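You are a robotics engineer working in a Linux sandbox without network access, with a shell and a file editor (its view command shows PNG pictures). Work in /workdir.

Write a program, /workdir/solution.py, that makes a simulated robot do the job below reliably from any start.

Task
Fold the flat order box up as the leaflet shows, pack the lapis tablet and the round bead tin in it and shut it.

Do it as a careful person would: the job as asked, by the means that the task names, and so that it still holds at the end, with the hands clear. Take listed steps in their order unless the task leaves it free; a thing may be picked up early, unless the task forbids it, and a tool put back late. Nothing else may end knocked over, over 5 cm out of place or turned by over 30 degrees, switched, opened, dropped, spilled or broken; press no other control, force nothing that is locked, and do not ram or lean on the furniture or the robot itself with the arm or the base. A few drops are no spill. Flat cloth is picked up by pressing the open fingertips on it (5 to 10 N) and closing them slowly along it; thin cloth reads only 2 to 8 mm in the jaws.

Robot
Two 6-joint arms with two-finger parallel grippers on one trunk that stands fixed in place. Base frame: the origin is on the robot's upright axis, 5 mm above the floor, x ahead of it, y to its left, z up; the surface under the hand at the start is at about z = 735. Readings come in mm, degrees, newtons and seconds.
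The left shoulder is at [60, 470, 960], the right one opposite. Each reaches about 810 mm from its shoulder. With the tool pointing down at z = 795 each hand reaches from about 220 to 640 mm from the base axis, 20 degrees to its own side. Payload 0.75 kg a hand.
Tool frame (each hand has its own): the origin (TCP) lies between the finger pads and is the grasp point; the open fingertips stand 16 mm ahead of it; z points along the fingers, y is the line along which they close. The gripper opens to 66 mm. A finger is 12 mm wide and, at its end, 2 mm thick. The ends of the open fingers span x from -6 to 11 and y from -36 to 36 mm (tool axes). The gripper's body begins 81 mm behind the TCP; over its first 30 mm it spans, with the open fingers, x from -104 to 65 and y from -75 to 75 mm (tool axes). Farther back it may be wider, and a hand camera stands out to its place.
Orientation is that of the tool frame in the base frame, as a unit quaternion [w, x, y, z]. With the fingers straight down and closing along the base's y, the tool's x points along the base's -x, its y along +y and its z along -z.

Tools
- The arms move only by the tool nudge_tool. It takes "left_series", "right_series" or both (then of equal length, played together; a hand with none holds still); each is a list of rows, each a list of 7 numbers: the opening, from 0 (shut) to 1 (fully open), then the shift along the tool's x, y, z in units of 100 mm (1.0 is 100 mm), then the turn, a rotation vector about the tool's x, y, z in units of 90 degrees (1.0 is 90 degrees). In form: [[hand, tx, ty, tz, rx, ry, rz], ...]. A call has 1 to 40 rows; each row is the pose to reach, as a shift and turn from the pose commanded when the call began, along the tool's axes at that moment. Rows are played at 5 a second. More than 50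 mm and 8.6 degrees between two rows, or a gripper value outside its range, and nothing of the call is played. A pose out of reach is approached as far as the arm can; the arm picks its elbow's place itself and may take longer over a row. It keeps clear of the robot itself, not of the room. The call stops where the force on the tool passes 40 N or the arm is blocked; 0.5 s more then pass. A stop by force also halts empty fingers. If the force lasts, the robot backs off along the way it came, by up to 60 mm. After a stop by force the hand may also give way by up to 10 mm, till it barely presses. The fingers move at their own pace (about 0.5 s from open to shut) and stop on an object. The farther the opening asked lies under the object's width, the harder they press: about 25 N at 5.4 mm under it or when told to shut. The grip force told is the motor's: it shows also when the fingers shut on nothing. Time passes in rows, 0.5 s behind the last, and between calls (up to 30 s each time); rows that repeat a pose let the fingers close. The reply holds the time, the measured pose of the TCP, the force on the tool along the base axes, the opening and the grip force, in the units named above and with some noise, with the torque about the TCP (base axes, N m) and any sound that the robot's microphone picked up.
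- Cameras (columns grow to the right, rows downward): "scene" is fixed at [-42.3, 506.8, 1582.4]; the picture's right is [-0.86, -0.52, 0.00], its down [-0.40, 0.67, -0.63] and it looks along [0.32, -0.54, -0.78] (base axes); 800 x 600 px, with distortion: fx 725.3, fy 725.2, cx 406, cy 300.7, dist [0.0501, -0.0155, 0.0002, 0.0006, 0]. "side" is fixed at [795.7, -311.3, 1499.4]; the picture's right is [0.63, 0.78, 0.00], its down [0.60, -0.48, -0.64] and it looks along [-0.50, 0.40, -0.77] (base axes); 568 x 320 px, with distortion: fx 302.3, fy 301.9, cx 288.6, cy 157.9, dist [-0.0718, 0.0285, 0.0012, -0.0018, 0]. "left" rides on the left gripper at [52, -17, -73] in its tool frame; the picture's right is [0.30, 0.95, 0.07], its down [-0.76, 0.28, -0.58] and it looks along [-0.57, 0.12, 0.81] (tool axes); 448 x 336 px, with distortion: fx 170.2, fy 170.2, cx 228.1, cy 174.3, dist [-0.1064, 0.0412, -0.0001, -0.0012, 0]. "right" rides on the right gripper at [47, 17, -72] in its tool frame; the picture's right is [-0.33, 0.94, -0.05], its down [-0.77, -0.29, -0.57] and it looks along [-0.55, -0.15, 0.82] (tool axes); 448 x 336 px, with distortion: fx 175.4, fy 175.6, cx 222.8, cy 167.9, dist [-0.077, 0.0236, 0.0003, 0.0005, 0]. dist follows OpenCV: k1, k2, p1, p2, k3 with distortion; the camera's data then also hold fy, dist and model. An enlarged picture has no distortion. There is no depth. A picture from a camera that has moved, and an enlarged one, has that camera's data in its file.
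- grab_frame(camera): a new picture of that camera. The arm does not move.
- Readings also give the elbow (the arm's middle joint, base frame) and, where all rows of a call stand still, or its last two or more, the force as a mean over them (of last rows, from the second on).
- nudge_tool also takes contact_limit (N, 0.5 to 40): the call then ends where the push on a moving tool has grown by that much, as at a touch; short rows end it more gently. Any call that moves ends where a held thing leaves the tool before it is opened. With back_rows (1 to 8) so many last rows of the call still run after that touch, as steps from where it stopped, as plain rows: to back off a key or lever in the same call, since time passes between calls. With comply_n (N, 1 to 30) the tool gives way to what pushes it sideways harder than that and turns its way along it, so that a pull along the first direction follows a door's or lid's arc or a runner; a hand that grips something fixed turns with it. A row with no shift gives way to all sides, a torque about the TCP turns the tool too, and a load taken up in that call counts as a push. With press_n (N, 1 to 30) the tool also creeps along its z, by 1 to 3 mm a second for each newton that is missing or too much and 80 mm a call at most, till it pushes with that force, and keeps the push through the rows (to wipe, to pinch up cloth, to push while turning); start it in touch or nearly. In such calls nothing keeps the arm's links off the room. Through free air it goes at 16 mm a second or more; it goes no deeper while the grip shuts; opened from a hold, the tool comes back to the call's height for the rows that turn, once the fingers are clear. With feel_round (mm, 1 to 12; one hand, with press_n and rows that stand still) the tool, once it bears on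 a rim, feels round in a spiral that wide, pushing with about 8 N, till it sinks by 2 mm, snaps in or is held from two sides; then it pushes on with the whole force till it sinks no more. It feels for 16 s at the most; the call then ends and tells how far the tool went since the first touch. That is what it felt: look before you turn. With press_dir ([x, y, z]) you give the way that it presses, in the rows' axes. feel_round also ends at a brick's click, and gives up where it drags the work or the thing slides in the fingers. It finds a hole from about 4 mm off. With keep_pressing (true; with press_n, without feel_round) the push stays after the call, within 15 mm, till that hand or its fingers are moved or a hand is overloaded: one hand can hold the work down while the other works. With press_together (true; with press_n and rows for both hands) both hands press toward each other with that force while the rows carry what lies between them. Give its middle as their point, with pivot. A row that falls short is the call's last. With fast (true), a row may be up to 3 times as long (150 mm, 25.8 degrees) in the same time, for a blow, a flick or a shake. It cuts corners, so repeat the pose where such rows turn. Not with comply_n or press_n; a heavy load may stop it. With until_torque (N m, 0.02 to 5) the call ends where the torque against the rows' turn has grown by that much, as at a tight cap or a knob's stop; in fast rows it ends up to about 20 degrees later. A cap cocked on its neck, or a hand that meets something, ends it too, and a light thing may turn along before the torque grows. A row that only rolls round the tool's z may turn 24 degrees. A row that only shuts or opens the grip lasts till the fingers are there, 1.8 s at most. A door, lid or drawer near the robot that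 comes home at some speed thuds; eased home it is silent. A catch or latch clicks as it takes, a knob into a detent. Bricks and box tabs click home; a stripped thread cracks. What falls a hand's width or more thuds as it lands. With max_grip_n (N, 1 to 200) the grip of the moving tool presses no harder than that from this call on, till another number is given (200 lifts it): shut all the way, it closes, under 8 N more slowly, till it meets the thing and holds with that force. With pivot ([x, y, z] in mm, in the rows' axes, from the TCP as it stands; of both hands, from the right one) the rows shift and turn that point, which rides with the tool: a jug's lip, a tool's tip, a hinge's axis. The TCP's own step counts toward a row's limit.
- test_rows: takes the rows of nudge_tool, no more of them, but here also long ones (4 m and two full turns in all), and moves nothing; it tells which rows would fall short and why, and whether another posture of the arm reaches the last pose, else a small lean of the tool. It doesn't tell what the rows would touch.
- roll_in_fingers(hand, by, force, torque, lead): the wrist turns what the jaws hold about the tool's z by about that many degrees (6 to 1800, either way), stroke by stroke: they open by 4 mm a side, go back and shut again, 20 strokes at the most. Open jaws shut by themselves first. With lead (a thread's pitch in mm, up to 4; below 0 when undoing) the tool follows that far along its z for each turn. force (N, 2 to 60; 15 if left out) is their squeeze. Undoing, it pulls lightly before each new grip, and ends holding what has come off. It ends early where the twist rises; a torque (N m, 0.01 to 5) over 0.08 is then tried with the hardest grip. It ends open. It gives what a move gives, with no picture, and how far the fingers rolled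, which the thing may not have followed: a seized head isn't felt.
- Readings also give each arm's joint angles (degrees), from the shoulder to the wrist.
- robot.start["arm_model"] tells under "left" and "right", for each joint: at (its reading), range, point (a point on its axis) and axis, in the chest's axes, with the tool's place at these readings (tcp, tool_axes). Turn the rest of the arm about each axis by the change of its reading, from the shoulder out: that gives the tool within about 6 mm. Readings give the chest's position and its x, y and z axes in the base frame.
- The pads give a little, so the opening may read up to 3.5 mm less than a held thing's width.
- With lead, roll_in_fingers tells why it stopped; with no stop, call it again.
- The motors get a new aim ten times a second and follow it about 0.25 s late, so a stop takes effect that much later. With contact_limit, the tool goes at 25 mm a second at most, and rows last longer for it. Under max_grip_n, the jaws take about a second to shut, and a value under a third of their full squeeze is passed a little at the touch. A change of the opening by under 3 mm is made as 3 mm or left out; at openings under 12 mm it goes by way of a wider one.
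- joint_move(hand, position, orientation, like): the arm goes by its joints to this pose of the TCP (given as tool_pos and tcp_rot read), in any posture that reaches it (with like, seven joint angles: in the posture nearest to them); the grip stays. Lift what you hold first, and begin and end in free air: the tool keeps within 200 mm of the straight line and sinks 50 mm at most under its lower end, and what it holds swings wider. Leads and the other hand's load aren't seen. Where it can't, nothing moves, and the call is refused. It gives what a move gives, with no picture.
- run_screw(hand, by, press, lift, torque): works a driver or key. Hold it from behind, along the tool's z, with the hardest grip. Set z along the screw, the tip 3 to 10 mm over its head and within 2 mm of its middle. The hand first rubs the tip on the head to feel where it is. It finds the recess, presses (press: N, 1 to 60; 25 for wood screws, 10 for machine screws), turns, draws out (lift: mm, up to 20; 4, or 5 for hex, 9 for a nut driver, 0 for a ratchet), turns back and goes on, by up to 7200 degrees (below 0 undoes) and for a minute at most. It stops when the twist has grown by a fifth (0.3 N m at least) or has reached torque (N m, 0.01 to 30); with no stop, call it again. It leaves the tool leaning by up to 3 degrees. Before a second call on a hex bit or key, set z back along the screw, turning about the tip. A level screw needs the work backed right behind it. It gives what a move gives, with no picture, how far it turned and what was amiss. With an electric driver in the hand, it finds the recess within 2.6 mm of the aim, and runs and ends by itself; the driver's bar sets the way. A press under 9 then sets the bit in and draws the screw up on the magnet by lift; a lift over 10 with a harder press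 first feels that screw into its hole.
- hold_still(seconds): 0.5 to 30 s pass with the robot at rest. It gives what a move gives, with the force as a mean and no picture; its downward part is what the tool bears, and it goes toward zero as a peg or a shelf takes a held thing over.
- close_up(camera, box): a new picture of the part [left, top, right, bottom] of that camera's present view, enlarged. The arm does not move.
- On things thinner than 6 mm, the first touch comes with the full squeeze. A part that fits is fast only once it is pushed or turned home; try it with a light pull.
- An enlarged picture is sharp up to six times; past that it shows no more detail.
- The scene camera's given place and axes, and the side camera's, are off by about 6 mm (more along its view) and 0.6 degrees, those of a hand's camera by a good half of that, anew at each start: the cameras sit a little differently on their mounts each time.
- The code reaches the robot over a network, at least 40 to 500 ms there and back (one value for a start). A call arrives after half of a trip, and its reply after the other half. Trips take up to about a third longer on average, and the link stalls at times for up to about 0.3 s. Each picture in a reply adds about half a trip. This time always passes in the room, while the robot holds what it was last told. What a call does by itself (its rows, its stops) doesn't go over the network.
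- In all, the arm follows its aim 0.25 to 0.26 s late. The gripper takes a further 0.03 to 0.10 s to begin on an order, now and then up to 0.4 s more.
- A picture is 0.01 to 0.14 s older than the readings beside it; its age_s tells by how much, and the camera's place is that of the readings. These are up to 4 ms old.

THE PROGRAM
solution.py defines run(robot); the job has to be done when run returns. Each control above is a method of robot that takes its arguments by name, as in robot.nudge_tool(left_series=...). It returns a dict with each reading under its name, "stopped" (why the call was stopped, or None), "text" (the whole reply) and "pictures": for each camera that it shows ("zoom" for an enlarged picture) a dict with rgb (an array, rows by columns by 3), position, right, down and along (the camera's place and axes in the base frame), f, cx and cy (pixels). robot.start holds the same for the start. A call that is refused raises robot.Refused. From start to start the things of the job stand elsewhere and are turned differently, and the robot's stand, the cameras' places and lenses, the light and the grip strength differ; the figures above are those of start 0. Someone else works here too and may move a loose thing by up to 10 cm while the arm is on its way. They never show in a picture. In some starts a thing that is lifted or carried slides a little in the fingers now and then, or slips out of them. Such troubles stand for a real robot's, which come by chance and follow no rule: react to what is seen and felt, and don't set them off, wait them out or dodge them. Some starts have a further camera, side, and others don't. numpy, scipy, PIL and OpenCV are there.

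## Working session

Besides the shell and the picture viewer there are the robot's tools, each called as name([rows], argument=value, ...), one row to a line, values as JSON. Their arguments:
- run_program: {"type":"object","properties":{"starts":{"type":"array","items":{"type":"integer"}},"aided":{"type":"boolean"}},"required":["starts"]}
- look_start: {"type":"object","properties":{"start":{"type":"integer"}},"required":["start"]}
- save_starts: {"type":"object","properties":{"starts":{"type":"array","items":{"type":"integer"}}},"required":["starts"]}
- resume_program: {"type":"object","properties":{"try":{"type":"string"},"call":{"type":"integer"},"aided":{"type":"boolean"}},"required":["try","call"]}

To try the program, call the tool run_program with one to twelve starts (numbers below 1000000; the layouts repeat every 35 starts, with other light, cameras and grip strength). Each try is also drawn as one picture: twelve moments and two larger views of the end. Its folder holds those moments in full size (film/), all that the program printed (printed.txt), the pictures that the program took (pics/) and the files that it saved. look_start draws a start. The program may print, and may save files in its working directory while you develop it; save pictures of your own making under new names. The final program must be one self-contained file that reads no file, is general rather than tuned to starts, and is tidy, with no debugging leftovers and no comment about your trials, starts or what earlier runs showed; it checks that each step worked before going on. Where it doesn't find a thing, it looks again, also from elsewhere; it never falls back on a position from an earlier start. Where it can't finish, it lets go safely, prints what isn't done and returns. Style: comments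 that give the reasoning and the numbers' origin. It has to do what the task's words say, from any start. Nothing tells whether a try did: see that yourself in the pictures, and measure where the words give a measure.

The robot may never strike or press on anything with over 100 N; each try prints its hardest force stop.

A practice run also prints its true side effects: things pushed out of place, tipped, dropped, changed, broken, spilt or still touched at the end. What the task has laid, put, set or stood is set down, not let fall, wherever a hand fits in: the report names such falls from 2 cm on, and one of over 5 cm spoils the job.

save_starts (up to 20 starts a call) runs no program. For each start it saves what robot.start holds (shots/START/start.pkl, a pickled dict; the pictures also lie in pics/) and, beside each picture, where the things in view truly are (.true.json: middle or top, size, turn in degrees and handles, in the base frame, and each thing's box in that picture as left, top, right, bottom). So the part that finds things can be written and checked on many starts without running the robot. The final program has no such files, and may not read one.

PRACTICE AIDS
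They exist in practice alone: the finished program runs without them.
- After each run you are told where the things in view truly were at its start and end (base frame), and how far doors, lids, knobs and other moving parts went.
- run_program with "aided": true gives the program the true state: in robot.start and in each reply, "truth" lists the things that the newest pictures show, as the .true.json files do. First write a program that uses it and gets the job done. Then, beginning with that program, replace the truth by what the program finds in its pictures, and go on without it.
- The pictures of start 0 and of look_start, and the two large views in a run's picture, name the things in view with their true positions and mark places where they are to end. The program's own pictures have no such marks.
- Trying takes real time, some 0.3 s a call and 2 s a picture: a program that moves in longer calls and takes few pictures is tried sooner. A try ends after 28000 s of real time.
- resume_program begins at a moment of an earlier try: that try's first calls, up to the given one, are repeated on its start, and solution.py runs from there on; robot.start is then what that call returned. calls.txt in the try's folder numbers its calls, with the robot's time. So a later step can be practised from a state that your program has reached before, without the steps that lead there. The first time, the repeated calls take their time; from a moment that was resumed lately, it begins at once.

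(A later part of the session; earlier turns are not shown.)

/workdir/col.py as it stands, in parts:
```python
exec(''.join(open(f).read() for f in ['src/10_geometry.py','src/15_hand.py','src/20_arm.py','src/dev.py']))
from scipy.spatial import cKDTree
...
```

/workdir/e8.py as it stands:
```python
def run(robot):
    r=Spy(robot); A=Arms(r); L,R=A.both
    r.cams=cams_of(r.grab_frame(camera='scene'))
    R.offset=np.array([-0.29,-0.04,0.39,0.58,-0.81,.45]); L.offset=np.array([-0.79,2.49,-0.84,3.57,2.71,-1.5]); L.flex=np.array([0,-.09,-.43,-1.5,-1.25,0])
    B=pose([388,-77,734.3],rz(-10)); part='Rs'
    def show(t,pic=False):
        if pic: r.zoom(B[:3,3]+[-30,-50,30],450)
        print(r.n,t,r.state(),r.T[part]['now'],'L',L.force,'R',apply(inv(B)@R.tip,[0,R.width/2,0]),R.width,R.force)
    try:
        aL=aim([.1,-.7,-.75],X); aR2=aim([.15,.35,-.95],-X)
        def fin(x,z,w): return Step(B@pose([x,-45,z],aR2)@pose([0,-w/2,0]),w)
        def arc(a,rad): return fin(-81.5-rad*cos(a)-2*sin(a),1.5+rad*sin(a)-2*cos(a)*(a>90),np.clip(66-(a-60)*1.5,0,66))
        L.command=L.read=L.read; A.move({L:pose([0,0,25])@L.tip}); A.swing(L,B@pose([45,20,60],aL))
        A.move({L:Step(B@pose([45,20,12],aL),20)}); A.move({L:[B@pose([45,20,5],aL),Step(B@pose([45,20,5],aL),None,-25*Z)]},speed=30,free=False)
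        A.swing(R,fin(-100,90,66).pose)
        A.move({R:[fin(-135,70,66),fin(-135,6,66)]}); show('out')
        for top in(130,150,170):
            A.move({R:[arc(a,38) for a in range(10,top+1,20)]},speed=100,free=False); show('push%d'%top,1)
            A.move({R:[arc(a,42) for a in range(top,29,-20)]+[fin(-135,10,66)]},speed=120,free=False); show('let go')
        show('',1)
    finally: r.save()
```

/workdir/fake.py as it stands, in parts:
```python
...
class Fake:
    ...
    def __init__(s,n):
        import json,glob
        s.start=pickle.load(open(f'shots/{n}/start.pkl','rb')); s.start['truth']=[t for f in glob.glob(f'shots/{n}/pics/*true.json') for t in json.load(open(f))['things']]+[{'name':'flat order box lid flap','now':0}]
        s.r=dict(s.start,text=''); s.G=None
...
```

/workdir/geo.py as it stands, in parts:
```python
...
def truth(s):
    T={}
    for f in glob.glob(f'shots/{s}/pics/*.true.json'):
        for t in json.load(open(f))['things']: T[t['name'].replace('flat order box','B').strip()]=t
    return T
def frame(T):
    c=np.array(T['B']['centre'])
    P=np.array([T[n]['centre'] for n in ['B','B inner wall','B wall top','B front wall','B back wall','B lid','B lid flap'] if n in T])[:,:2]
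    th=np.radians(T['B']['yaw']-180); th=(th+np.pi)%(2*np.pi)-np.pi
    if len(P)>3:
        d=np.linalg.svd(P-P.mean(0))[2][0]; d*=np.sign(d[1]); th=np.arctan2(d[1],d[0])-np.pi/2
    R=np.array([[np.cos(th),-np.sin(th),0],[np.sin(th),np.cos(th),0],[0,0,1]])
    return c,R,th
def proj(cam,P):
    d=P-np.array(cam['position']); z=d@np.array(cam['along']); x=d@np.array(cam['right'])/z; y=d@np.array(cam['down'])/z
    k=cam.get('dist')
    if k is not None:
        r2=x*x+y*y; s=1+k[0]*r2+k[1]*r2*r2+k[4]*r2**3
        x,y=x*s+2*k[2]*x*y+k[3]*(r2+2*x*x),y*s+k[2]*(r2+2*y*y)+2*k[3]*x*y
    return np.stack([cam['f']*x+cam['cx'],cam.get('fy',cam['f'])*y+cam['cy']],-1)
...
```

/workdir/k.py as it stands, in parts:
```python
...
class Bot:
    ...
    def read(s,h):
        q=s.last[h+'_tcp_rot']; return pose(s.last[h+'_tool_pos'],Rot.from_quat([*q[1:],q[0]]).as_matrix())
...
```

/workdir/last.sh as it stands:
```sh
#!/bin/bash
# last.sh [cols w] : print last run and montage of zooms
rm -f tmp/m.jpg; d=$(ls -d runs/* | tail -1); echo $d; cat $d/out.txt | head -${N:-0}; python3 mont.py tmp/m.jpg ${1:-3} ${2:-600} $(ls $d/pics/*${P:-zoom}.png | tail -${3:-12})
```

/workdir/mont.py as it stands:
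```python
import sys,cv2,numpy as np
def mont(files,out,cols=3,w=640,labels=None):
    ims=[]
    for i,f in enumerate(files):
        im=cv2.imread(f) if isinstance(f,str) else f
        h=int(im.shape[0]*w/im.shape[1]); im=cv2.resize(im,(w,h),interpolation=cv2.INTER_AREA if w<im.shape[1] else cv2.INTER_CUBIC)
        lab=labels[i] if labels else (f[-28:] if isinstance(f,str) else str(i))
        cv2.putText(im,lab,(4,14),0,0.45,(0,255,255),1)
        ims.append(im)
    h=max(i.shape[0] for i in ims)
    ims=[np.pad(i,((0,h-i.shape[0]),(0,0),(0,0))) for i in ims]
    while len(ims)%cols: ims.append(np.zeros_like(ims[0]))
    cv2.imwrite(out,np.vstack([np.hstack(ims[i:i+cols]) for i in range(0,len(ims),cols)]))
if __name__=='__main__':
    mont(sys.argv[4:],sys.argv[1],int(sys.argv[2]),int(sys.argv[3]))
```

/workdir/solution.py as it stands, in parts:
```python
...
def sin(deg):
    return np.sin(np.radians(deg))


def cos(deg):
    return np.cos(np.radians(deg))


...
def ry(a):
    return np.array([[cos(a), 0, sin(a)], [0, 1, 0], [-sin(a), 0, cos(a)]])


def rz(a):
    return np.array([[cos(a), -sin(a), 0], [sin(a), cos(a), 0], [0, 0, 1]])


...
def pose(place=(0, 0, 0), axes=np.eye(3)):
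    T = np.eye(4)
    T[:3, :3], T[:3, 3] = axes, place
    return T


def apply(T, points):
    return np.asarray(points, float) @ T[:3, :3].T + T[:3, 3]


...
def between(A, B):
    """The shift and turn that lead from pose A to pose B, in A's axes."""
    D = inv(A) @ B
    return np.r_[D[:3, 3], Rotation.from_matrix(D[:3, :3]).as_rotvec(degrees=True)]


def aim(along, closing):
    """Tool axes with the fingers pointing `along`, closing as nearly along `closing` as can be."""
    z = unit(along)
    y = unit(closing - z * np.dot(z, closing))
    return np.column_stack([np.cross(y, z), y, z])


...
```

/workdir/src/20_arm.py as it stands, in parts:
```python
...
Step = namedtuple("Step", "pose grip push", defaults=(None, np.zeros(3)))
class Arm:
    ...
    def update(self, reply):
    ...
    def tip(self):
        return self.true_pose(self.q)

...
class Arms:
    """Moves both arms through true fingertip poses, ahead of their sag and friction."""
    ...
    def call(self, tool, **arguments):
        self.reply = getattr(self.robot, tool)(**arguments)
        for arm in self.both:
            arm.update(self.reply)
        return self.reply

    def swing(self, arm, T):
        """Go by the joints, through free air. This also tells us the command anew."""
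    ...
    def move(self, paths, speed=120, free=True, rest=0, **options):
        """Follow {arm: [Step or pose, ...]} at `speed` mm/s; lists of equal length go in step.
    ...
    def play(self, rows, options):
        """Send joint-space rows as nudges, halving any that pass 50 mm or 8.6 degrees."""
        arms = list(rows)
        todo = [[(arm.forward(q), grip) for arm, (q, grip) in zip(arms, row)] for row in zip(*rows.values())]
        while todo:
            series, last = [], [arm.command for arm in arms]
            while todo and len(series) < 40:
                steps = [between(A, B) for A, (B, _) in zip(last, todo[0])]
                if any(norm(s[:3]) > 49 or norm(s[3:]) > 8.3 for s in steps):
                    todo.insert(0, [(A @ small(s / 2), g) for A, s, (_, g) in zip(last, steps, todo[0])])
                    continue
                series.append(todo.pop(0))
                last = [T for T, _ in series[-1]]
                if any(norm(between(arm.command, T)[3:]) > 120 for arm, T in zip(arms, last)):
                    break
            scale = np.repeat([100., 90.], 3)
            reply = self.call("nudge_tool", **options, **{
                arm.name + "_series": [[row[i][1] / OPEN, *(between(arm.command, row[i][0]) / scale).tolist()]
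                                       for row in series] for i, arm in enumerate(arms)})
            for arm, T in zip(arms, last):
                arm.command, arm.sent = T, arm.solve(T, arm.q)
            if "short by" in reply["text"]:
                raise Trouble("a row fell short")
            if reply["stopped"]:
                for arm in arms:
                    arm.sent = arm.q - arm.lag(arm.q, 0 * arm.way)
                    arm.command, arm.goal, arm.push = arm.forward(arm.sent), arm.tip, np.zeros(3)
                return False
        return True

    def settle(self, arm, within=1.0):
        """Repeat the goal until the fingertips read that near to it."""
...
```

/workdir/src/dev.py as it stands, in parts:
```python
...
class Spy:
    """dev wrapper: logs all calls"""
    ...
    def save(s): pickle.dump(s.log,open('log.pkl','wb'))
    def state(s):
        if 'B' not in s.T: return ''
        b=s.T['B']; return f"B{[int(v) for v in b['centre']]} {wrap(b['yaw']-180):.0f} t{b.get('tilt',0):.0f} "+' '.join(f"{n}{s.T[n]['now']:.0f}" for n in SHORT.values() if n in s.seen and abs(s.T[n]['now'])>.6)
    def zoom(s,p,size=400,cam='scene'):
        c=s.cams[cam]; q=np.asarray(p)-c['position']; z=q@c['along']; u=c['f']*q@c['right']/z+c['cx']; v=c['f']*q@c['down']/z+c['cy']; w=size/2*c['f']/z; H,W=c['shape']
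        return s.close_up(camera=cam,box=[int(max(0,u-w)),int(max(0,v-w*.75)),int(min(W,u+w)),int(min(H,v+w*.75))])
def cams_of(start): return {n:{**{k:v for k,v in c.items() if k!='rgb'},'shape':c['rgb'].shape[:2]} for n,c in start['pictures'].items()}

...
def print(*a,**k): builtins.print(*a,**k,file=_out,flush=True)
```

resume_program(try="014_start7", call=29, aided=true)

```text
start 7: the program ran to its end; ended at 54 s after 17 calls; force stops 1, the hardest at 40 N; side effects: order box is still touched; order box right side is still touched; picture: runs/018_start7/film.png
truly, at the start (base frame, mm): flat order box middle [391.0, -75.0, 736.0], turned 173.0 degrees; lapis tablet middle [486.0, 283.0, 742.0], turned 86.0 degrees; flat order box inside top [390.0, -76.0, 737.0], turned 173.0 degrees; round bead tin middle [370.0, 200.0, 743.0], turned 9.0 degrees; flat order box inner wall middle [410.0, 79.0, 736.0], turned to 0.0 degrees (shut 90.0, open 0.0); flat order box wall top middle [407.0, 52.0, 736.0], turned to -0.0 degrees (shut 90.0, open 0.0); flat order box front wall middle [403.0, 25.0, 736.0], turned to -0.0 degrees (shut 90.0, open 0.0); flat order box right front ear middle [299.0, 40.0, 736.0], turned to -0.0 degrees (shut 90.0, open 0.0); flat order box right back ear middle [273.0, -161.0, 736.0], turned to 0.0 degrees (shut 90.0, open 0.0); flat order box back wall middle [378.0, -175.0, 736.0], turned to -0.0 degrees (shut 90.0, open 0.0); flat order box right side middle [286.0, -61.0, 736.0], turned to -0.0 degrees (shut 90.0, open 0.0); flat order box left front ear middle [508.0, 14.0, 736.0], turned to -0.0 degrees (shut 90.0, open 0.0); flat order box right lid wing middle [271.0, -260.0, 736.0], turned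 to 0.0 degrees (shut 90.0, open 0.0); flat order box lid middle [366.0, -269.0, 736.0], turned to 0.0 degrees (shut 90.0, open 0.0); flat order box left back ear middle [483.0, -187.0, 736.0], turned to 0.0 degrees (shut 90.0, open 0.0); flat order box left side middle [495.0, -88.0, 736.0], turned to -0.0 degrees (shut 90.0, open 0.0)
truly, at the end (base frame, mm): flat order box middle [425.0, -84.0, 736.0], turned 167.0 degrees; lapis tablet middle [486.0, 283.0, 742.0], turned 86.0 degrees; flat order box inside top [424.0, -85.0, 737.0], turned 167.0 degrees; round bead tin middle [370.0, 200.0, 743.0], turned 9.0 degrees; flat order box right back ear middle [303.0, -159.0, 747.0], turned to 0.5 degrees (shut 90.0, open 0.0); flat order box front wall middle [447.0, 15.0, 736.0], turned to 0.4 degrees (shut 90.0, open 0.0); flat order box right side middle [325.0, -61.0, 747.0], turned to 28.9 degrees (shut 90.0, open 0.0); flat order box wall top middle [453.0, 41.0, 736.0], turned to -0.0 degrees (shut 90.0, open 0.0); flat order box left side middle [528.0, -107.0, 736.0], turned to 0.1 degrees (shut 90.0, open 0.0); flat order box left front ear middle [550.0, -7.0, 736.0], turned to 0.0 degrees (shut 90.0, open 0.0); flat order box inner wall middle [459.0, 68.0, 736.0], turned to 0.0 degrees (shut 90.0, open 0.0); flat order box right front ear middle [347.0, 39.0, 747.0], turned to 0.0 degrees (shut 90.0, open 0.0); flat order box back wall middle [402.0, -182.0, 736.0], turned to 0.0 degrees (shut 90.0, open 0.0); flat order box right lid wing middle [288.0, -257.0, 736.0], turned to 0.1 degrees (shut 90.0, open 0.0); flat order box left back ear middle [505.0, -205.0, 736.0], turned to 0.1 degrees (shut 90.0, open 0.0); flat order box lid middle [381.0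, -275.0, 736.0], turned to -0.0 degrees (shut 90.0, open 0.0)
truly, parts that move: flat order box inner wall turns from 90 (shut) to 0 (open) degrees: 0 at the start, 0 to 0 on the way, 0 at the end; flat order box wall top turns from 90 (shut) to 0 (open) degrees: -0 at the start, -0 to -0 on the way, -0 at the end; flat order box front wall turns from 90 (shut) to 0 (open) degrees: -0 at the start, -0 to 0.4 on the way, 0.4 at the end; flat order box right front ear turns from 90 (shut) to 0 (open) degrees: -0 at the start, -0 to -0 on the way, 0 at the end; flat order box right back ear turns from 90 (shut) to 0 (open) degrees: 0 at the start, 0 to 0.6 on the way, 0.5 at the end; flat order box back wall turns from 90 (shut) to 0 (open) degrees: -0 at the start, -0 to -0 on the way, 0 at the end; flat order box right side turns from 90 (shut) to 0 (open) degrees: -0 at the start, -0 to 109.5 on the way, 28.9 at the end; flat order box left front ear turns from 90 (shut) to 0 (open) degrees: -0 at the start, -0 to 0.1 on the way, 0 at the end
```

```bash
cd /workdir && N=60 bash last.sh 4 450 4
```

```text
runs/018_start7
  # 0 start None 2.21 times; it has an f, cx and cy of its own
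7 out B[385, -72, 736] -10 t0 Rs17 16.9 L [ 1.4 -1.  14.8] R [-136.8  -46.6    6. ] 66.0 [-1.2 -3.5  2.4]
9 push130 B[396, -70, 736] -8 t0 Rs97 97.0 L [ 4.2  1.  12.9] R [-69.4 -42.   37.6] 4.4 [-17.4 -12.8  22. ]
10 let go B[397, -70, 736] -8 t0 Rs48 48.1 L [ 3.   1.8 14.8] R [-133.4  -45.3    9.5] 66.0 [1.4 1.  3.1]
  # 11 nudge_tool stopped in row 8 (right hand): the force on the tool passed its limit at 40 N (the readings are from after the stop); the commanded pose is now the measured one stops so far: 1, the hardest at 40 N|stopped in row 8 (right hand): the force on the tool passed its limit at 40 N (the readings are from after the stop); the commanded pose is now the measured one
12 push150 B[405, -68, 736] -9 t0 Rs100 100.1 L [-3.6  3.9  2.9] R [-58.9 -41.4  36.2] 7.6 [-6.4 -3.7 10.1]
  # 13 nudge_tool None stops so far: 1, the hardest at 40 N
13 let go B[418, -82, 736] -13 t0 Rs40 39.9 L [-2.4  1.6  0.2] R [-133.   -47.2    7.2] 65.8 [1.6 0.9 4.2]
  # 14 nudge_tool None stops so far: 1, the hardest at 40 N
15 push170 B[434, -83, 736] -12 t0 Rs37 37.4 L [-1.4  1.6  0.2] R [-41.7 -44.5  10.5] 0.0 [-1.3 -3.9  5.4]
  # 16 nudge_tool None stops so far: 1, the hardest at 40 N
16 let go B[425, -84, 736] -13 t0 Rs30 29.7 L [-2.6  2.2  0.6] R [-132.7  -47.4    8.1] 66.0 [0.6 1.  4.9]
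17  B[425, -84, 736] -13 t0 Rs29 29.0 L [-2.6  2.2  0.6] R [-132.7  -47.4    8.1] 66.0 [0.6 1.  4.9]
```

View /workdir/tmp/m.jpg

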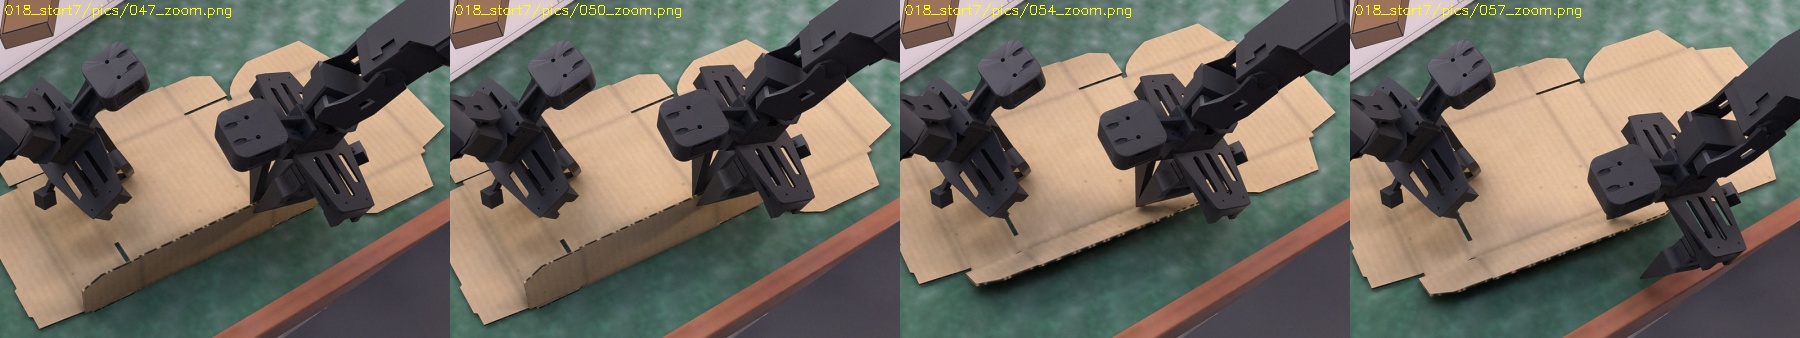

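```bash
cd /workdir && python3 - <<'EOF'
s=open('e8.py').read()
s=s.replace("np.clip(66-(a-60)*1.5,0,66)","0").replace("fin(-135,70,66),fin(-135,6,66)","fin(-135,70,0),fin(-135,6,0)").replace("fin(-135,10,66)","fin(-135,10,0)").replace("aim([.15,.35,-.95],-X)","aim([0,.2,-.95],-X)")
open('e8.py','w').write(s)
EOF
cat src/[12]0*.py src/dev.py e8.py > solution.py
```

```text
(no output)
```

resume_program(try="014_start7", call=29, aided=true)

```text
start 7: the program crashed; ended at 40 s after 7 calls; force stops 0; side effects: order box is still touched; picture: runs/019_start7/film.png
truly, at the start (base frame, mm): flat order box middle [391.0, -75.0, 736.0], turned 173.0 degrees; lapis tablet middle [486.0, 283.0, 742.0], turned 86.0 degrees; flat order box inside top [390.0, -76.0, 737.0], turned 173.0 degrees; round bead tin middle [370.0, 200.0, 743.0], turned 9.0 degrees; flat order box inner wall middle [410.0, 79.0, 736.0], turned to 0.0 degrees (shut 90.0, open 0.0); flat order box wall top middle [407.0, 52.0, 736.0], turned to -0.0 degrees (shut 90.0, open 0.0); flat order box front wall middle [403.0, 25.0, 736.0], turned to -0.0 degrees (shut 90.0, open 0.0); flat order box right front ear middle [299.0, 40.0, 736.0], turned to -0.0 degrees (shut 90.0, open 0.0); flat order box right back ear middle [273.0, -161.0, 736.0], turned to 0.0 degrees (shut 90.0, open 0.0); flat order box back wall middle [378.0, -175.0, 736.0], turned to -0.0 degrees (shut 90.0, open 0.0); flat order box right side middle [286.0, -61.0, 736.0], turned to -0.0 degrees (shut 90.0, open 0.0); flat order box left front ear middle [508.0, 14.0, 736.0], turned to -0.0 degrees (shut 90.0, open 0.0); flat order box right lid wing middle [271.0, -260.0, 736.0], turned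 to 0.0 degrees (shut 90.0, open 0.0); flat order box lid middle [366.0, -269.0, 736.0], turned to 0.0 degrees (shut 90.0, open 0.0); flat order box left back ear middle [483.0, -187.0, 736.0], turned to 0.0 degrees (shut 90.0, open 0.0); flat order box left side middle [495.0, -88.0, 736.0], turned to -0.0 degrees (shut 90.0, open 0.0)
truly, at the end (base frame, mm): flat order box middle [385.0, -72.0, 736.0], turned 170.0 degrees; lapis tablet middle [486.0, 283.0, 742.0], turned 86.0 degrees; flat order box inside top [385.0, -74.0, 737.0], turned 170.0 degrees; round bead tin middle [370.0, 200.0, 743.0], turned 9.0 degrees; flat order box right back ear middle [266.0, -153.0, 743.0], turned to 0.6 degrees (shut 90.0, open 0.0); flat order box left side middle [490.0, -90.0, 736.0], turned to 0.0 degrees (shut 90.0, open 0.0); flat order box right side middle [282.0, -54.0, 743.0], turned to 16.9 degrees (shut 90.0, open 0.0); flat order box front wall middle [403.0, 27.0, 736.0], turned to 0.1 degrees (shut 90.0, open 0.0); flat order box left front ear middle [507.0, 11.0, 736.0], turned to 0.1 degrees (shut 90.0, open 0.0); flat order box wall top middle [407.0, 54.0, 736.0], turned to -0.0 degrees (shut 90.0, open 0.0); flat order box back wall middle [368.0, -171.0, 736.0], turned to 0.0 degrees (shut 90.0, open 0.0); flat order box inner wall middle [412.0, 81.0, 736.0], turned to -0.0 degrees (shut 90.0, open 0.0); flat order box left back ear middle [472.0, -189.0, 736.0], turned to 0.0 degrees (shut 90.0, open 0.0); flat order box right lid wing middle [258.0, -252.0, 736.0], turned to 0.0 degrees (shut 90.0, open 0.0); flat order box right front ear middle [300.0, 47.0, 743.0], turned to 0.0 degrees (shut 90.0, open 0.0); flat order box lid middle [352.0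, -265.0, 736.0], turned to -0.0 degrees (shut 90.0, open 0.0)
truly, parts that move: flat order box inner wall turns from 90 (shut) to 0 (open) degrees: 0 at the start, 0 to 0 on the way, -0 at the end; flat order box wall top turns from 90 (shut) to 0 (open) degrees: -0 at the start, -0 to -0 on the way, -0 at the end; flat order box front wall turns from 90 (shut) to 0 (open) degrees: -0 at the start, -0 to 0.1 on the way, 0.1 at the end; flat order box right front ear turns from 90 (shut) to 0 (open) degrees: -0 at the start, -0 to -0 on the way, 0 at the end; flat order box right back ear turns from 90 (shut) to 0 (open) degrees: 0 at the start, 0 to 0.6 on the way, 0.6 at the end; flat order box back wall turns from 90 (shut) to 0 (open) degrees: -0 at the start, -0 to -0 on the way, 0 at the end; flat order box right side turns from 90 (shut) to 0 (open) degrees: -0 at the start, -0 to 16.9 on the way, 16.9 at the end; flat order box left front ear turns from 90 (shut) to 0 (open) degrees: -0 at the start, -0 to 0.1 on the way, 0.1 at the end
Traceback (most recent call last):
  File "solution.py", line 360, in run
    A.move({R:[fin(-135,70,0),fin(-135,6,0)]}); show('out')
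    ~~~~~~^^^^^^^^^^^^^^^^^^^^^^^^^^^^^^^^^^^^
  File "solution.py", line 269, in move
    done = self.play(rows, options)
  File "solution.py", line 297, in play
    raise Trouble("a row fell short")
<run_path>.Trouble: a row fell short
```

```bash
cd /workdir && N=60 bash last.sh 4 450 4
```

```text
runs/019_start7
  # 0 start None 2.21 times; it has an f, cx and cy of its own
  # 7 nudge_tool None right hand out of reach, approached as far as the arm can: row 6 (row 6: the arm would meet the robot's body; short by 12.0 mm and 0.0 degrees)
```

```bash
cd /workdir && cat top.py geo.py && python3 - <<'EOF'
from geo import *
for s in range(20):
    T=truth(s); b=T['flat order box'] if 'flat order box' in T else T
    print(s,[ (k[-6:],[int(x) for x in v['centre']],int(v['yaw'])) for k,v in T.items() if k in('flat order box','lapis tablet','round bead tin','','box')])
EOF
```

```text
from geo import *
from mont import mont
ims=[]
for s in range(20):
    T=truth(s); c,R,th=frame(T); d=pickle.load(open(f'shots/{s}/start.pkl','rb')); cam=d['pictures']['scene']
    k=3.5;Y,X=np.meshgrid(np.arange(700,-900,-k),np.arange(950,0,-k))
    uv=proj(cam,np.stack([X,Y,0*X+c[2]],-1)).astype(np.float32)
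    im=cv2.remap(cam['rgb'][...,::-1].copy(),uv[...,0],uv[...,1],cv2.INTER_LINEAR)
    for y in(470,-470): cv2.circle(im,(int((700-y)/k),int((950-60)/k)),int(590/k),(0,255,255),1)
    ims.append(im)
    l=T.get('order box leaflet')
    if l:
        a=np.radians(l['yaw']+90); Rl=np.array([[np.cos(a),-np.sin(a)],[np.sin(a),np.cos(a)]])
        print(s,l['centre'],l['size'],l['yaw'],'box in leaflet',((c[:2]-l['centre'][:2])@Rl).round(),round(np.degrees(th-a)),end=' ')
    print(s,list(d['pictures']),cam['rgb'].shape[:2],cam['f'],d['pictures']['left']['rgb'].shape[:2],d['left_tool_pos'],d['right_tool_pos'])
mont(ims,'tmp/m.jpg',4,458)
import json,glob,pickle,numpy as np,cv2
def truth(s):
    T={}
    for f in glob.glob(f'shots/{s}/pics/*.true.json'):
        for t in json.load(open(f))['things']: T[t['name'].replace('flat order box','B').strip()]=t
    return T
def frame(T):
    c=np.array(T['B']['centre'])
    P=np.array([T[n]['centre'] for n in ['B','B inner wall','B wall top','B front wall','B back wall','B lid','B lid flap'] if n in T])[:,:2]
    th=np.radians(T['B']['yaw']-180); th=(th+np.pi)%(2*np.pi)-np.pi
    if len(P)>3:
        d=np.linalg.svd(P-P.mean(0))[2][0]; d*=np.sign(d[1]); th=np.arctan2(d[1],d[0])-np.pi/2
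    R=np.array([[np.cos(th),-np.sin(th),0],[np.sin(th),np.cos(th),0],[0,0,1]])
    return c,R,th
def proj(cam,P):
    d=P-np.array(cam['position']); z=d@np.array(cam['along']); x=d@np.array(cam['right'])/z; y=d@np.array(cam['down'])/z
    k=cam.get('dist')
    if k is not None:
        r2=x*x+y*y; s=1+k[0]*r2+k[1]*r2*r2+k[4]*r2**3
        x,y=x*s+2*k[2]*x*y+k[3]*(r2+2*x*x),y*s+k[2]*(r2+2*y*y)+2*k[3]*x*y
    return np.stack([cam['f']*x+cam['cx'],cam.get('fy',cam['f'])*y+cam['cy']],-1)
if __name__=='__main__':
    acc={}
    for s in range(20):
        T=truth(s); c,R,th=frame(T)
        for n,t in T.items():
            if 'pivot' in t:
                acc.setdefault(n,[]).append(np.r_[(np.array(t['pivot'])-c)@R,(np.array(t['centre'])-c)@R,(np.array(t.get('handles',[c])[0])-c)@R,np.array(t['axis'])@R])
        print(s,np.round(np.degrees(th),1),'tab',np.round((np.array(T['lapis tablet']['centre'])-c)@R),'tin',np.round((np.array(T['round bead tin']['centre'])-c)@R))
    np.set_printoptions(precision=1,suppress=True,linewidth=200)
    for n,a in sorted(acc.items()): print(f'{n:20s}',np.mean(a,0))
    T=truth(0); c,R,th=frame(T)
0 [('tablet', [358, 354, 744], 100), ('ad tin', [243, 249, 745], 59)]
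1 [('tablet', [558, -57, 746], -32), ('ad tin', [342, 140, 746], 107)]
2 [('tablet', [308, 241, 749], -86), ('ad tin', [436, 270, 749], -162)]
3 [('tablet', [392, 131, 758], 170), ('ad tin', [287, 61, 759], 57)]
4 [('tablet', [419, 185, 754], 24), ('ad tin', [334, 125, 754], -5)]
5 [('tablet', [438, 49, 752], 157), ('ad tin', [345, 101, 753], 118)]
6 [('tablet', [369, 16, 742], 127), ('ad tin', [537, 65, 742], -159)]
7 [('tablet', [486, 283, 742], 86), ('ad tin', [370, 200, 743], 9)]
8 [('tablet', [366, 41, 747], -147), ('ad tin', [520, 28, 748], 175)]
9 [('tablet', [358, 269, 757], 155), ('ad tin', [311, 345, 757], 99)]
10 [('tablet', [511, 225, 748], -22), ('ad tin', [343, 163, 749], -117)]
11 [('tablet', [602, 97, 747], -120), ('ad tin', [467, 156, 748], -127)]
12 [('tablet', [346, 226, 755], 130), ('ad tin', [454, 250, 755], 27)]
13 [('tablet', [371, 180, 742], 76), ('ad tin', [245, 172, 742], -162)]
14 [('tablet', [364, 221, 756], 82), ('ad tin', [405, 351, 758], 166)]
15 [('tablet', [541, 58, 753], -51), ('ad tin', [304, 21, 755], 86)]
16 [('tablet', [497, 169, 757], -121), ('ad tin', [468, 249, 758], -21)]
17 [('tablet', [599, 21, 753], -34), ('ad tin', [411, 29, 754], -127)]
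18 [('tablet', [412, 87, 756], -65), ('ad tin', [412, 251, 756], 123)]
19 [('tablet', [496, 13, 740], 144), ('ad tin', [283, 75, 740], -143)]
```

```bash
cd /workdir && cat > top2.py <<'EOF'
from geo import *
from mont import mont
ims=[]
for s in range(20):
    T=truth(s); c,R,th=frame(T); d=pickle.load(open(f'shots/{s}/start.pkl','rb'))
    k=3.2;Y,X=np.meshgrid(np.arange(500,-700,-k),np.arange(850,50,-k))
    best=None
    for n in('side','scene'):
        cam=d['pictures'][n]
        uv=proj(cam,np.stack([X,Y,0*X+c[2]],-1)).astype(np.float32)
        im=cv2.remap(cam['rgb'][...,::-1].copy(),uv[...,0],uv[...,1],cv2.INTER_LINEAR)
        f=im.astype(float)+3; sat=f.max(-1)-f.min(-1)+f.max(-1)*.2+50*(f[...,1]>1.25*f[...,2])
        if best is None: best,bs=im,sat
        else: best=np.where((sat*1.3>bs)[...,None],im,best)
    im=best.copy()
    for x in(171,400,600): cv2.line(im,(0,int((850-x)/k)),(400,int((850-x)/k)),(0,0,255) if x<200 else (255,255,0),1)
    cv2.line(im,(int(500/k),0),(int(500/k),400),(255,255,0),1); cv2.putText(im,str(s),(5,20),0,.7,(0,255,255),2)
    ims.append(im); l=T.get('order box leaflet')
    print(s,c,round(np.degrees(th)),(l['centre'],l['size'],l['yaw']) if l else '')
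mont(ims,'tmp/m.jpg',5,375)
EOF
python3 top2.py
```

```text
0 [316.  20. 737.] -21 
1 [ 481. -258.  739.] -18 
2 [454.  14. 742.] 2 
3 [ 468. -221.  751.] -34 
4 [422. -75. 746.] -15 
5 [ 381. -269.  745.] 1 
6 [ 462. -202.  735.] -19 
7 [391. -75. 736.] -7 
8 [ 305. -256.  740.] -4 ([531.0, -321.0, 872.0], [420.0, 193.0, 265.0], -97.0)
9 [417.  31. 750.] 15 
10 [336. -86. 742.] -14 
11 [ 486. -186.  741.] -7 
12 [334. -12. 748.] -30 
13 [329. -47. 734.] -46 
14 [473. -55. 750.] 21 
15 [ 426. -216.  747.] 16 
16 [427. -49. 750.] -19 
17 [ 386. -225.  747.] 29 
18 [ 345. -145.  749.] 7 
19 [ 390. -166.  732.] 3 
```

View /workdir/tmp/m.jpg

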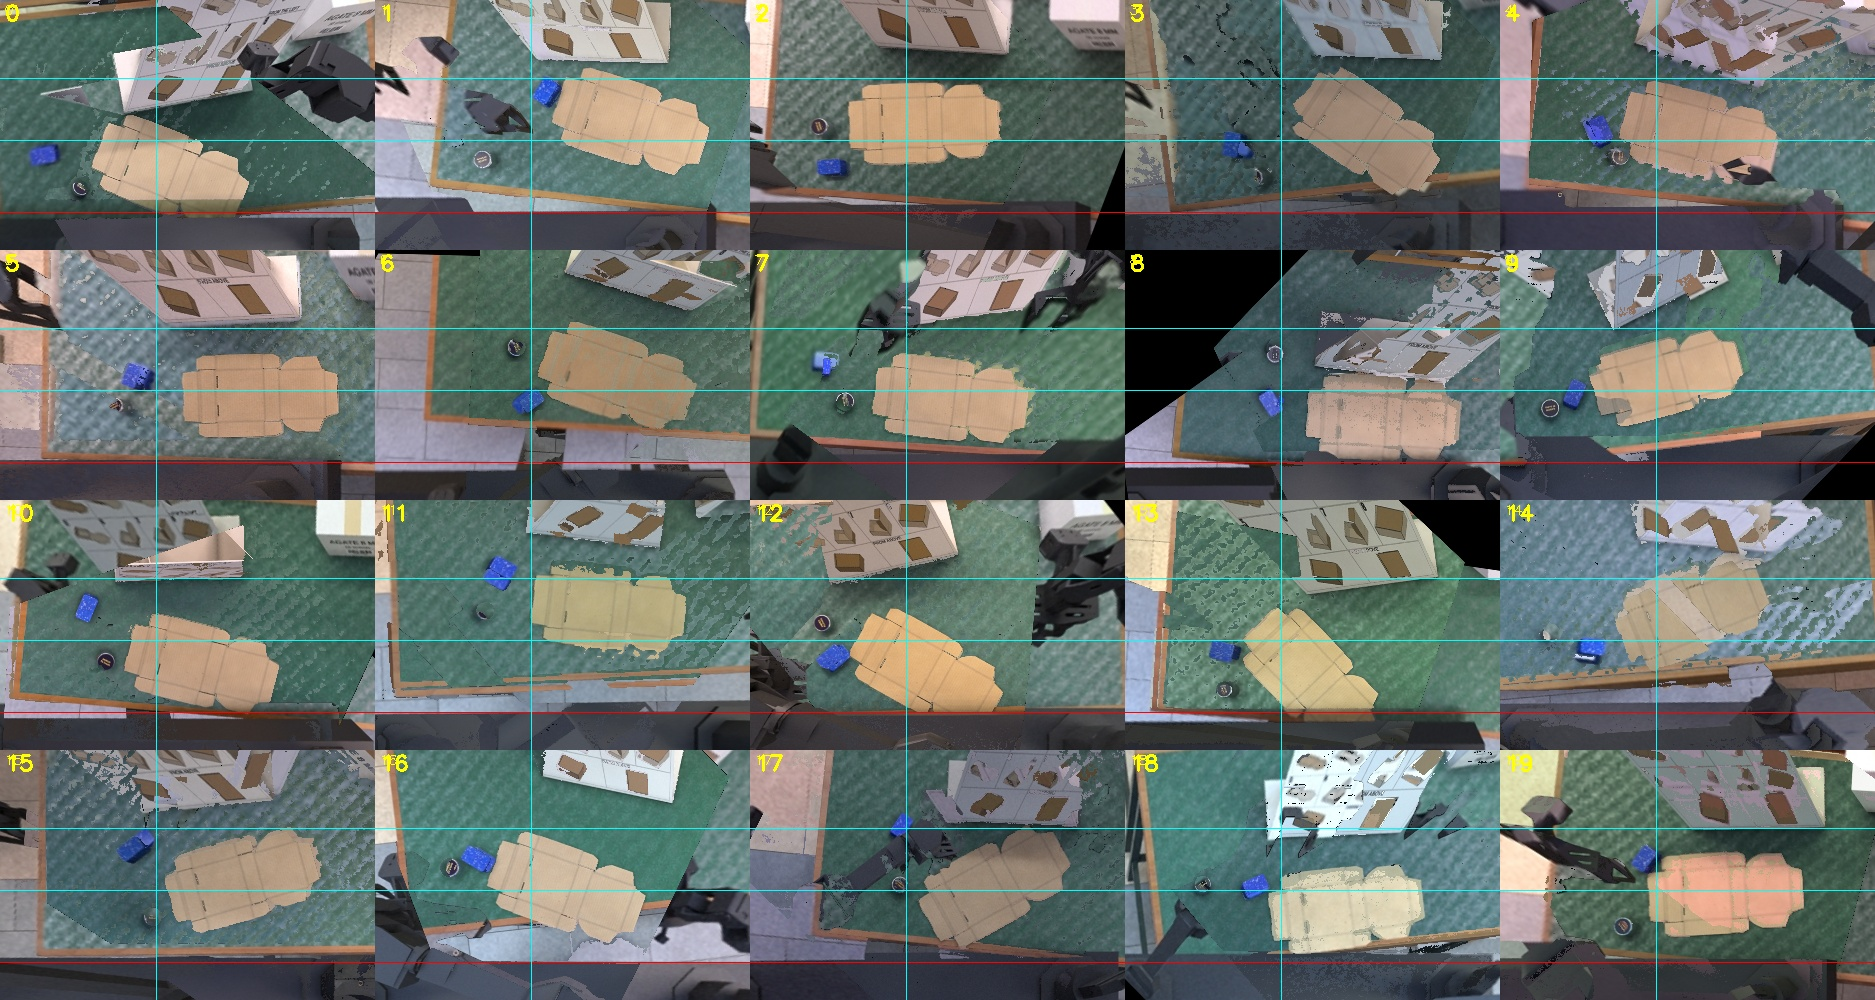

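```bash
cd /workdir && python3 - <<'EOF'
s=open('e8.py').read()
s=s.replace("(a>90),0)","(a>90),66)").replace("fin(-135,70,0),fin(-135,6,0)","fin(-135,70,66),fin(-135,6,66)").replace("fin(-135,10,0)","fin(-135,10,66)")
open('e8.py','w').write(s)
EOF
cat src/[12]0*.py src/dev.py e8.py > solution.py
```

```text
(no output)
```

resume_program(try="014_start7", call=29, aided=true)

```text
start 7: the program ran to its end; ended at 53 s after 17 calls; force stops 0; side effects: order box is still touched; picture: runs/020_start7/film.png
truly, at the start (base frame, mm): flat order box middle [391.0, -75.0, 736.0], turned 173.0 degrees; lapis tablet middle [486.0, 283.0, 742.0], turned 86.0 degrees; flat order box inside top [390.0, -76.0, 737.0], turned 173.0 degrees; round bead tin middle [370.0, 200.0, 743.0], turned 9.0 degrees; flat order box inner wall middle [410.0, 79.0, 736.0], turned to 0.0 degrees (shut 90.0, open 0.0); flat order box wall top middle [407.0, 52.0, 736.0], turned to -0.0 degrees (shut 90.0, open 0.0); flat order box front wall middle [403.0, 25.0, 736.0], turned to -0.0 degrees (shut 90.0, open 0.0); flat order box right front ear middle [299.0, 40.0, 736.0], turned to -0.0 degrees (shut 90.0, open 0.0); flat order box right back ear middle [273.0, -161.0, 736.0], turned to 0.0 degrees (shut 90.0, open 0.0); flat order box back wall middle [378.0, -175.0, 736.0], turned to -0.0 degrees (shut 90.0, open 0.0); flat order box right side middle [286.0, -61.0, 736.0], turned to -0.0 degrees (shut 90.0, open 0.0); flat order box left front ear middle [508.0, 14.0, 736.0], turned to -0.0 degrees (shut 90.0, open 0.0); flat order box right lid wing middle [271.0, -260.0, 736.0], turned to 0.0 degrees (shut 90.0, open 0.0); flat order box lid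 middle [366.0, -269.0, 736.0], turned to 0.0 degrees (shut 90.0, open 0.0); flat order box left back ear middle [483.0, -187.0, 736.0], turned to 0.0 degrees (shut 90.0, open 0.0); flat order box left side middle [495.0, -88.0, 736.0], turned to -0.0 degrees (shut 90.0, open 0.0)
truly, at the end (base frame, mm): flat order box middle [388.0, -70.0, 736.0], turned 171.0 degrees; lapis tablet middle [486.0, 283.0, 742.0], turned 86.0 degrees; flat order box inside top [388.0, -72.0, 737.0], turned 171.0 degrees; round bead tin middle [370.0, 200.0, 743.0], turned 9.0 degrees; flat order box right back ear middle [279.0, -152.0, 757.0], turned to -19.8 degrees (shut 90.0, open 0.0); flat order box right side middle [303.0, -56.0, 759.0], turned to 78.8 degrees (shut 90.0, open 0.0); flat order box left side middle [493.0, -87.0, 736.0], turned to 0.0 degrees (shut 90.0, open 0.0); flat order box front wall middle [404.0, 29.0, 736.0], turned to 0.1 degrees (shut 90.0, open 0.0); flat order box left front ear middle [509.0, 14.0, 736.0], turned to 0.1 degrees (shut 90.0, open 0.0); flat order box back wall middle [372.0, -170.0, 736.0], turned to 0.2 degrees (shut 90.0, open 0.0); flat order box wall top middle [409.0, 56.0, 736.0], turned to -0.0 degrees (shut 90.0, open 0.0); flat order box inner wall middle [413.0, 83.0, 736.0], turned to -0.0 degrees (shut 90.0, open 0.0); flat order box left back ear middle [477.0, -186.0, 736.0], turned to 0.1 degrees (shut 90.0, open 0.0); flat order box right lid wing middle [263.0, -252.0, 736.0], turned to 0.0 degrees (shut 90.0, open 0.0); flat order box right front ear middle [310.0, 45.0, 757.0], turned to -19.8 degrees (shut 90.0, open 0.0); flat order box lid middle [357.0, -264.0, 736.0], turned to -0.3 degrees (shut 90.0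, open 0.0)
truly, parts that move: flat order box inner wall turns from 90 (shut) to 0 (open) degrees: 0 at the start, 0 to 0 on the way, -0 at the end; flat order box wall top turns from 90 (shut) to 0 (open) degrees: -0 at the start, -0 to -0 on the way, -0 at the end; flat order box front wall turns from 90 (shut) to 0 (open) degrees: -0 at the start, -0 to 0.1 on the way, 0.1 at the end; flat order box right front ear turns from 90 (shut) to 0 (open) degrees: -0 at the start, -25.1 to -0 on the way, -19.8 at the end; flat order box right back ear turns from 90 (shut) to 0 (open) degrees: 0 at the start, -25 to 0.6 on the way, -19.8 at the end; flat order box back wall turns from 90 (shut) to 0 (open) degrees: -0 at the start, -0 to 0.2 on the way, 0.2 at the end; flat order box right side turns from 90 (shut) to 0 (open) degrees: -0 at the start, -0 to 146.9 on the way, 78.8 at the end; flat order box left front ear turns from 90 (shut) to 0 (open) degrees: -0 at the start, -0 to 0.1 on the way, 0.1 at the end
```

```bash
cd /workdir && N=60 bash last.sh 4 450 4
```

```text
runs/020_start7
  # 0 start None 2.21 times; it has an f, cx and cy of its own
7 out B[385, -72, 736] -10 t0 Rs17 16.9 L [ 0.3 -0.8 14. ] R [-136.3  -46.4    7. ] 66.0 [1.2 1.9 2. ]
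9 push130 B[386, -71, 736] -9 t0 Rs125 124.8 L [-0.3 -1.3 14.8] R [-64.  -44.6  32.5] 66.0 [-7.3 -3.6  3.8]
10 let go B[386, -71, 736] -9 t0 Rs63 63.2 L [-0.3 -0.1 15.8] R [-134.7  -45.8    8.7] 66.0 [1.7 0.9 2.4]
12 push150 B[386, -71, 736] -9 t0 Rs140 Rf-9 Rb-9 140.2 L [ 0.8  0.5 13.8] R [-56.  -44.2  26.1] 66.0 [-14.  -10.2  13.3]
13 let go B[387, -71, 736] -9 t0 Rs72 Rf-1 Rb-1 71.8 L [-0.7  0.7 15.8] R [-136.2  -44.6   10.3] 66.0 [1.4 0.  2.7]
15 push170 B[388, -70, 736] -9 t0 Rs147 Rf-25 Rb-25 146.9 L [ 1.6  1.  12.7] R [-52.7 -41.9  22.7] 66.0 [-18.9 -14.9  27.2]
16 let go B[388, -70, 736] -9 t0 Rs79 Rf-20 Rb-20 78.8 L [-0.1  1.7 16.1] R [-134.4  -44.7   10.1] 66.0 [1.1 0.6 2.3]
17  B[388, -70, 736] -9 t0 Rs79 Rf-20 Rb-20 78.8 L [-0.1  1.7 16.1] R [-134.4  -44.7   10.1] 66.0 [1.1 0.6 2.3]
```

```bash
cd /workdir
python3 - <<'EOF'
s=open('src/20_arm.py').read()
s=s.replace('''            if reply["stopped"]:
                for arm in arms:''','''            if reply["stopped"]:
                for arm in self.both:''')
open('src/20_arm.py','w').write(s)
s=open('src/dev.py').read()
s=s.replace("def cams_of(",'''    def frame(s,z):
        P=[];Q=[]
        for n,k,p in(('B','centre',(0,0)),('Rs','pivot',(-81.5,0)),('Ls','pivot',(81.5,0)),('F','pivot',(0,76.5)),('Bk','pivot',(0,-76.7)),('T','pivot',(0,124.6)),('Lid','pivot',(0,-124.7)),('Fl','pivot',(0,-267.9))):
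            if n not in s.seen: continue
            if n=='T': p=(0,76.5+48.1*cos(s.T['F']['now']))
            if n=='Lid': p=(0,-76.7-48*cos(s.T['Bk']['now']))
            if n=='Fl': p=(0,-76.7-48*cos(s.T['Bk']['now'])-143.2*cos(s.T['Bk']['now']+s.T['Lid']['now']))
            P.append(complex(*p)); Q.append(complex(*s.T[n][k][:2]))
        P=np.array(P);Q=np.array(Q); w=((Q-Q.mean())*np.conj(P-P.mean())).sum(); w/=abs(w); c=Q.mean()-w*P.mean()
        return pose([c.real,c.imag,z],rz(np.degrees(np.angle(w))))
def cams_of(''')
open('src/dev.py','w').write(s)
EOF
cat > p1.py <<'EOF'
class Job:
    def __init__(s,robot):
        s.r=r=Spy(robot); s.A=Arms(r); s.L,s.R=L,R=s.A.both
        r.cams=cams_of(r.grab_frame(camera='scene')); r.cams.update(cams_of(r.grab_frame(camera='side'))); r.grab_frame(camera='scene')
        R.offset=np.array([-0.29,-0.04,0.39,0.58,-0.81,.45]); L.offset=np.array([-0.79,2.49,-0.84,3.57,2.71,-1.5]); L.flex=np.array([0,-.09,-.43,-1.5,-1.25,0])
        L.goal,R.goal=L.tip,R.tip; s.look(); s.w=R
    def look(s): s.B=s.r.frame(734.3)
    def show(s,t,pic=0,at=(0,0,30),size=420):
        r=s.r
        if pic: r.zoom(apply(s.B,at),size,'side' if pic==2 else 'scene')
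        B=r.frame(734.3); o=s.L if s.w is s.R else s.R
        print(r.n,t,between(s.B,B)[[0,1,5]],r.state().split(' ',4)[-1],'| tip',(inv(B)@s.w.tip)[:3,3],'w',s.w.width,'F',s.w.force.round(),o.force.round())
    def at(s,p,axes,w=None,finger=0,push=0):
        return Step(s.B@pose(p,axes)@pose([0,-finger*(w or 0)/2,0]),w,-push*Z)
    def go(s,arm,path,speed=60,**k):
        s.w=arm; return s.A.move({arm:path},speed=speed,free=False,**k)
    def over(s,arm,step,h=110):
        top=s.B[2,3]+h
        if arm.tip[2,3]<top-15: s.A.move({arm:Step(pose([0,0,top-arm.goal[2,3]])@arm.goal)},speed=150)
        T=pose([0,0,max(0,top-step.pose[2,3])])@step.pose
        s.A.swing(arm,T); s.A.move({arm:[Step(T,step.grip),step]},speed=150); s.A.settle(arm); s.w=arm
    def park(s,arm):
        s.over(arm,Step(pose([330,arm.side*330,900],aim([0,-.3*arm.side,-1],arm.side*X)),None))
    def hold(s,arm,x,y,lean=40,f=25):
        ax=aim([0,-arm.side*sin(lean),-cos(lean)],arm.side*X); z=3+5*sin(lean)
        s.over(arm,s.at([x,y,z+8],ax,60)); s.go(arm,[s.at([x,y,z-1],ax),s.at([x,y,z-1],ax,push=f)],30); s.look()
    def drag(s,arm,G):
        ax=aim(-Z,arm.side*X); p=[0,-60,2]
        s.over(arm,s.at([0,-60,10],ax,66)); s.go(arm,[s.at(p,ax),s.at(p,ax,push=8)],30); s.show('pressed')
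        s.B=G; s.go(arm,s.at(p,ax,push=8),40); s.show('dragged'); s.go(arm,s.at([0,-60,20],ax),40); s.show('up'); s.look()
    def side(s,k,err=0):
        R=s.R; down=aim(-Z,-X); y=-92
        def outer(x,z,w,tilt,push=0): return s.at([k*(x+err),y,z],ry(k*tilt)@down,w,-k,push)
        s.over(R,outer(132,8,48,4)); s.go(R,[outer(132,.5,48,4),outer(126.5,.5,48,4),outer(126.5,0,48,0,6)],25); s.show('ear down')
        for w in(45,42,36): s.go(R,outer(126.5,0,max(w,42.8),0,6)._replace(grip=w),25,rest=1); s.show('w%d'%w)
        s.look()
        s.go(R,[s.at([k*(81.5+3*cos(a)+1.5*sin(a)),y,1.5+3*sin(a)-1.5*cos(a)],ry(-k*a)@down,42.8,k)._replace(grip=36) for a in range(0,51,10)],90); s.show('tilted')
        s.go(R,[Step(R.goal@pose([0,-k*7,-2]),56),Step(R.goal@pose([0,-k*12,-30]),66)]); s.show('let go'); s.look()
        ax=aim([0,.2,-1],-X)
        def arc(a,r): return s.at([k*(81.5+r*cos(a)+2*sin(a)),-45,2.5+r*sin(a)-2*cos(a)*(a>90)],ax,66,-k)
        s.A.move({R:[s.at([k*133,-45,45],ax,66,-k),s.at([k*133,-45,6],ax,66,-k)]})
        s.go(R,[arc(a,42 if a<60 else 39) for a in range(10,141,10)],80); s.show('pushed'); s.A.call('hold_still',seconds=12); s.show('held')
        s.go(R,[arc(a,43) for a in range(130,69,-20)]+[s.at([k*100,-45,70],ax,66,-k)],100); s.show('side done'); s.look()
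    def ear(s,arm,k,top):
        e=arm.side; ax=aim([0,-e*.4,-1],e*X)
        def fin(x,y,w,z=31): return s.at([k*(81.5-x),e*(73.3+y),z],ax,w,-k*e)
        s.over(arm,fin(-18,40,0))
        path=[fin(40*sin(a)-2,40*cos(a)+3,40*sin(a)+10) for a in range(0,151,15)]
        s.go(arm,path); s.show('swept')
        s.go(arm,fin(top-1.5,-36,top),30,rest=2); s.show('pinched')
        s.go(arm,[fin(20,-36,32),fin(20,-36,32,70)]); s.show('ear done'); s.look()
    def front(s):
        L=s.L; ax=aim([0,-sin(15),-cos(15)],Y)
        def arc(a,r,z=0): return s.at([0,76.5+1.5+r*cos(a),.5+z+r*sin(a)],ax,0)
        s.over(L,arc(0,106,8)); s.go(L,[arc(0,106),arc(0,97)],20); s.show('edge',1)
        for a in(5,10,20,35,50): s.go(L,arc(a,97),30); s.show('a%d'%a)
        s.go(L,arc(50,115)); s.show('let go',1)
def run(robot):
    j=Job(robot)
    try: steps(j,j.L,j.R)
    finally: j.r.save()
EOF
cat > d.py <<'EOF'
def steps(j,L,R):
    j.park(L); j.drag(R,pose([385,-40,734.3],rz(0)))
    j.hold(L,10,30); j.side(-1); j.side(1); j.show('',1)
    j.ear(R,-1,6); j.ear(R,1,6); j.park(L); j.hold(R,0,-40); j.ear(L,-1,15); j.ear(L,1,15); j.show('',1); j.front()
EOF
cat > mk.sh <<'EOF'
cat src/[12]0*.py src/dev.py p1.py d.py > solution.py
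EOF
bash mk.sh; sed -i "s/for f in glob.glob(f'shots\/{n}\/pics\/\*true.json') for t in json.load(open(f))\['things'\]\]+\[{'name':'flat order box lid flap','now':0}\]/for f in glob.glob(f'shots\/{n}\/pics\/*true.json') for t in json.load(open(f))['things']]/" fake.py; python3 fake.py 7; tail -3 out.txt
```

```text
  # 100 nudge_tool None 
  # 101 nudge_tool None 
  # 102 nudge_tool None Traceback (most recent call last):
  File "/workdir/fake.py", line 26, in <module>
    G=runpy.run_path('solution.py'); f=Fake(int(sys.argv[1])); f.G=G; f.arms={h:G['Arm'](h,f.start) for h in('left','right')}; G['run'](f)
                                                                                                                               ~~~~~~~~^^^
  File "solution.py", line 414, in run
    try: steps(j,j.L,j.R)
         ~~~~~^^^^^^^^^^^
  File "solution.py", line 419, in steps
    j.ear(R,-1,6); j.ear(R,1,6); j.park(L); j.hold(R,0,-40); j.ear(L,-1,15); j.ear(L,1,15); j.show('',1); j.front()
                                                                             ~~~~~^^^^^^^^
  File "solution.py", line 403, in ear
    s.go(arm,path); s.show('swept')
    ~~~~^^^^^^^^^^
  File "solution.py", line 370, in go
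    s.w=arm; return s.A.move({arm:path},speed=speed,free=False,**k)
                    ~~~~~~~~^^^^^^^^^^^^^^^^^^^^^^^^^^^^^^^^^^^^^^^
  File "solution.py", line 257, in move
    raise Trouble(f"the {arm.name} arm cannot reach {q.round()}")
<run_path>.Trouble: the left arm cannot reach [-45.  68.  31. -21.  67.  58.]
```

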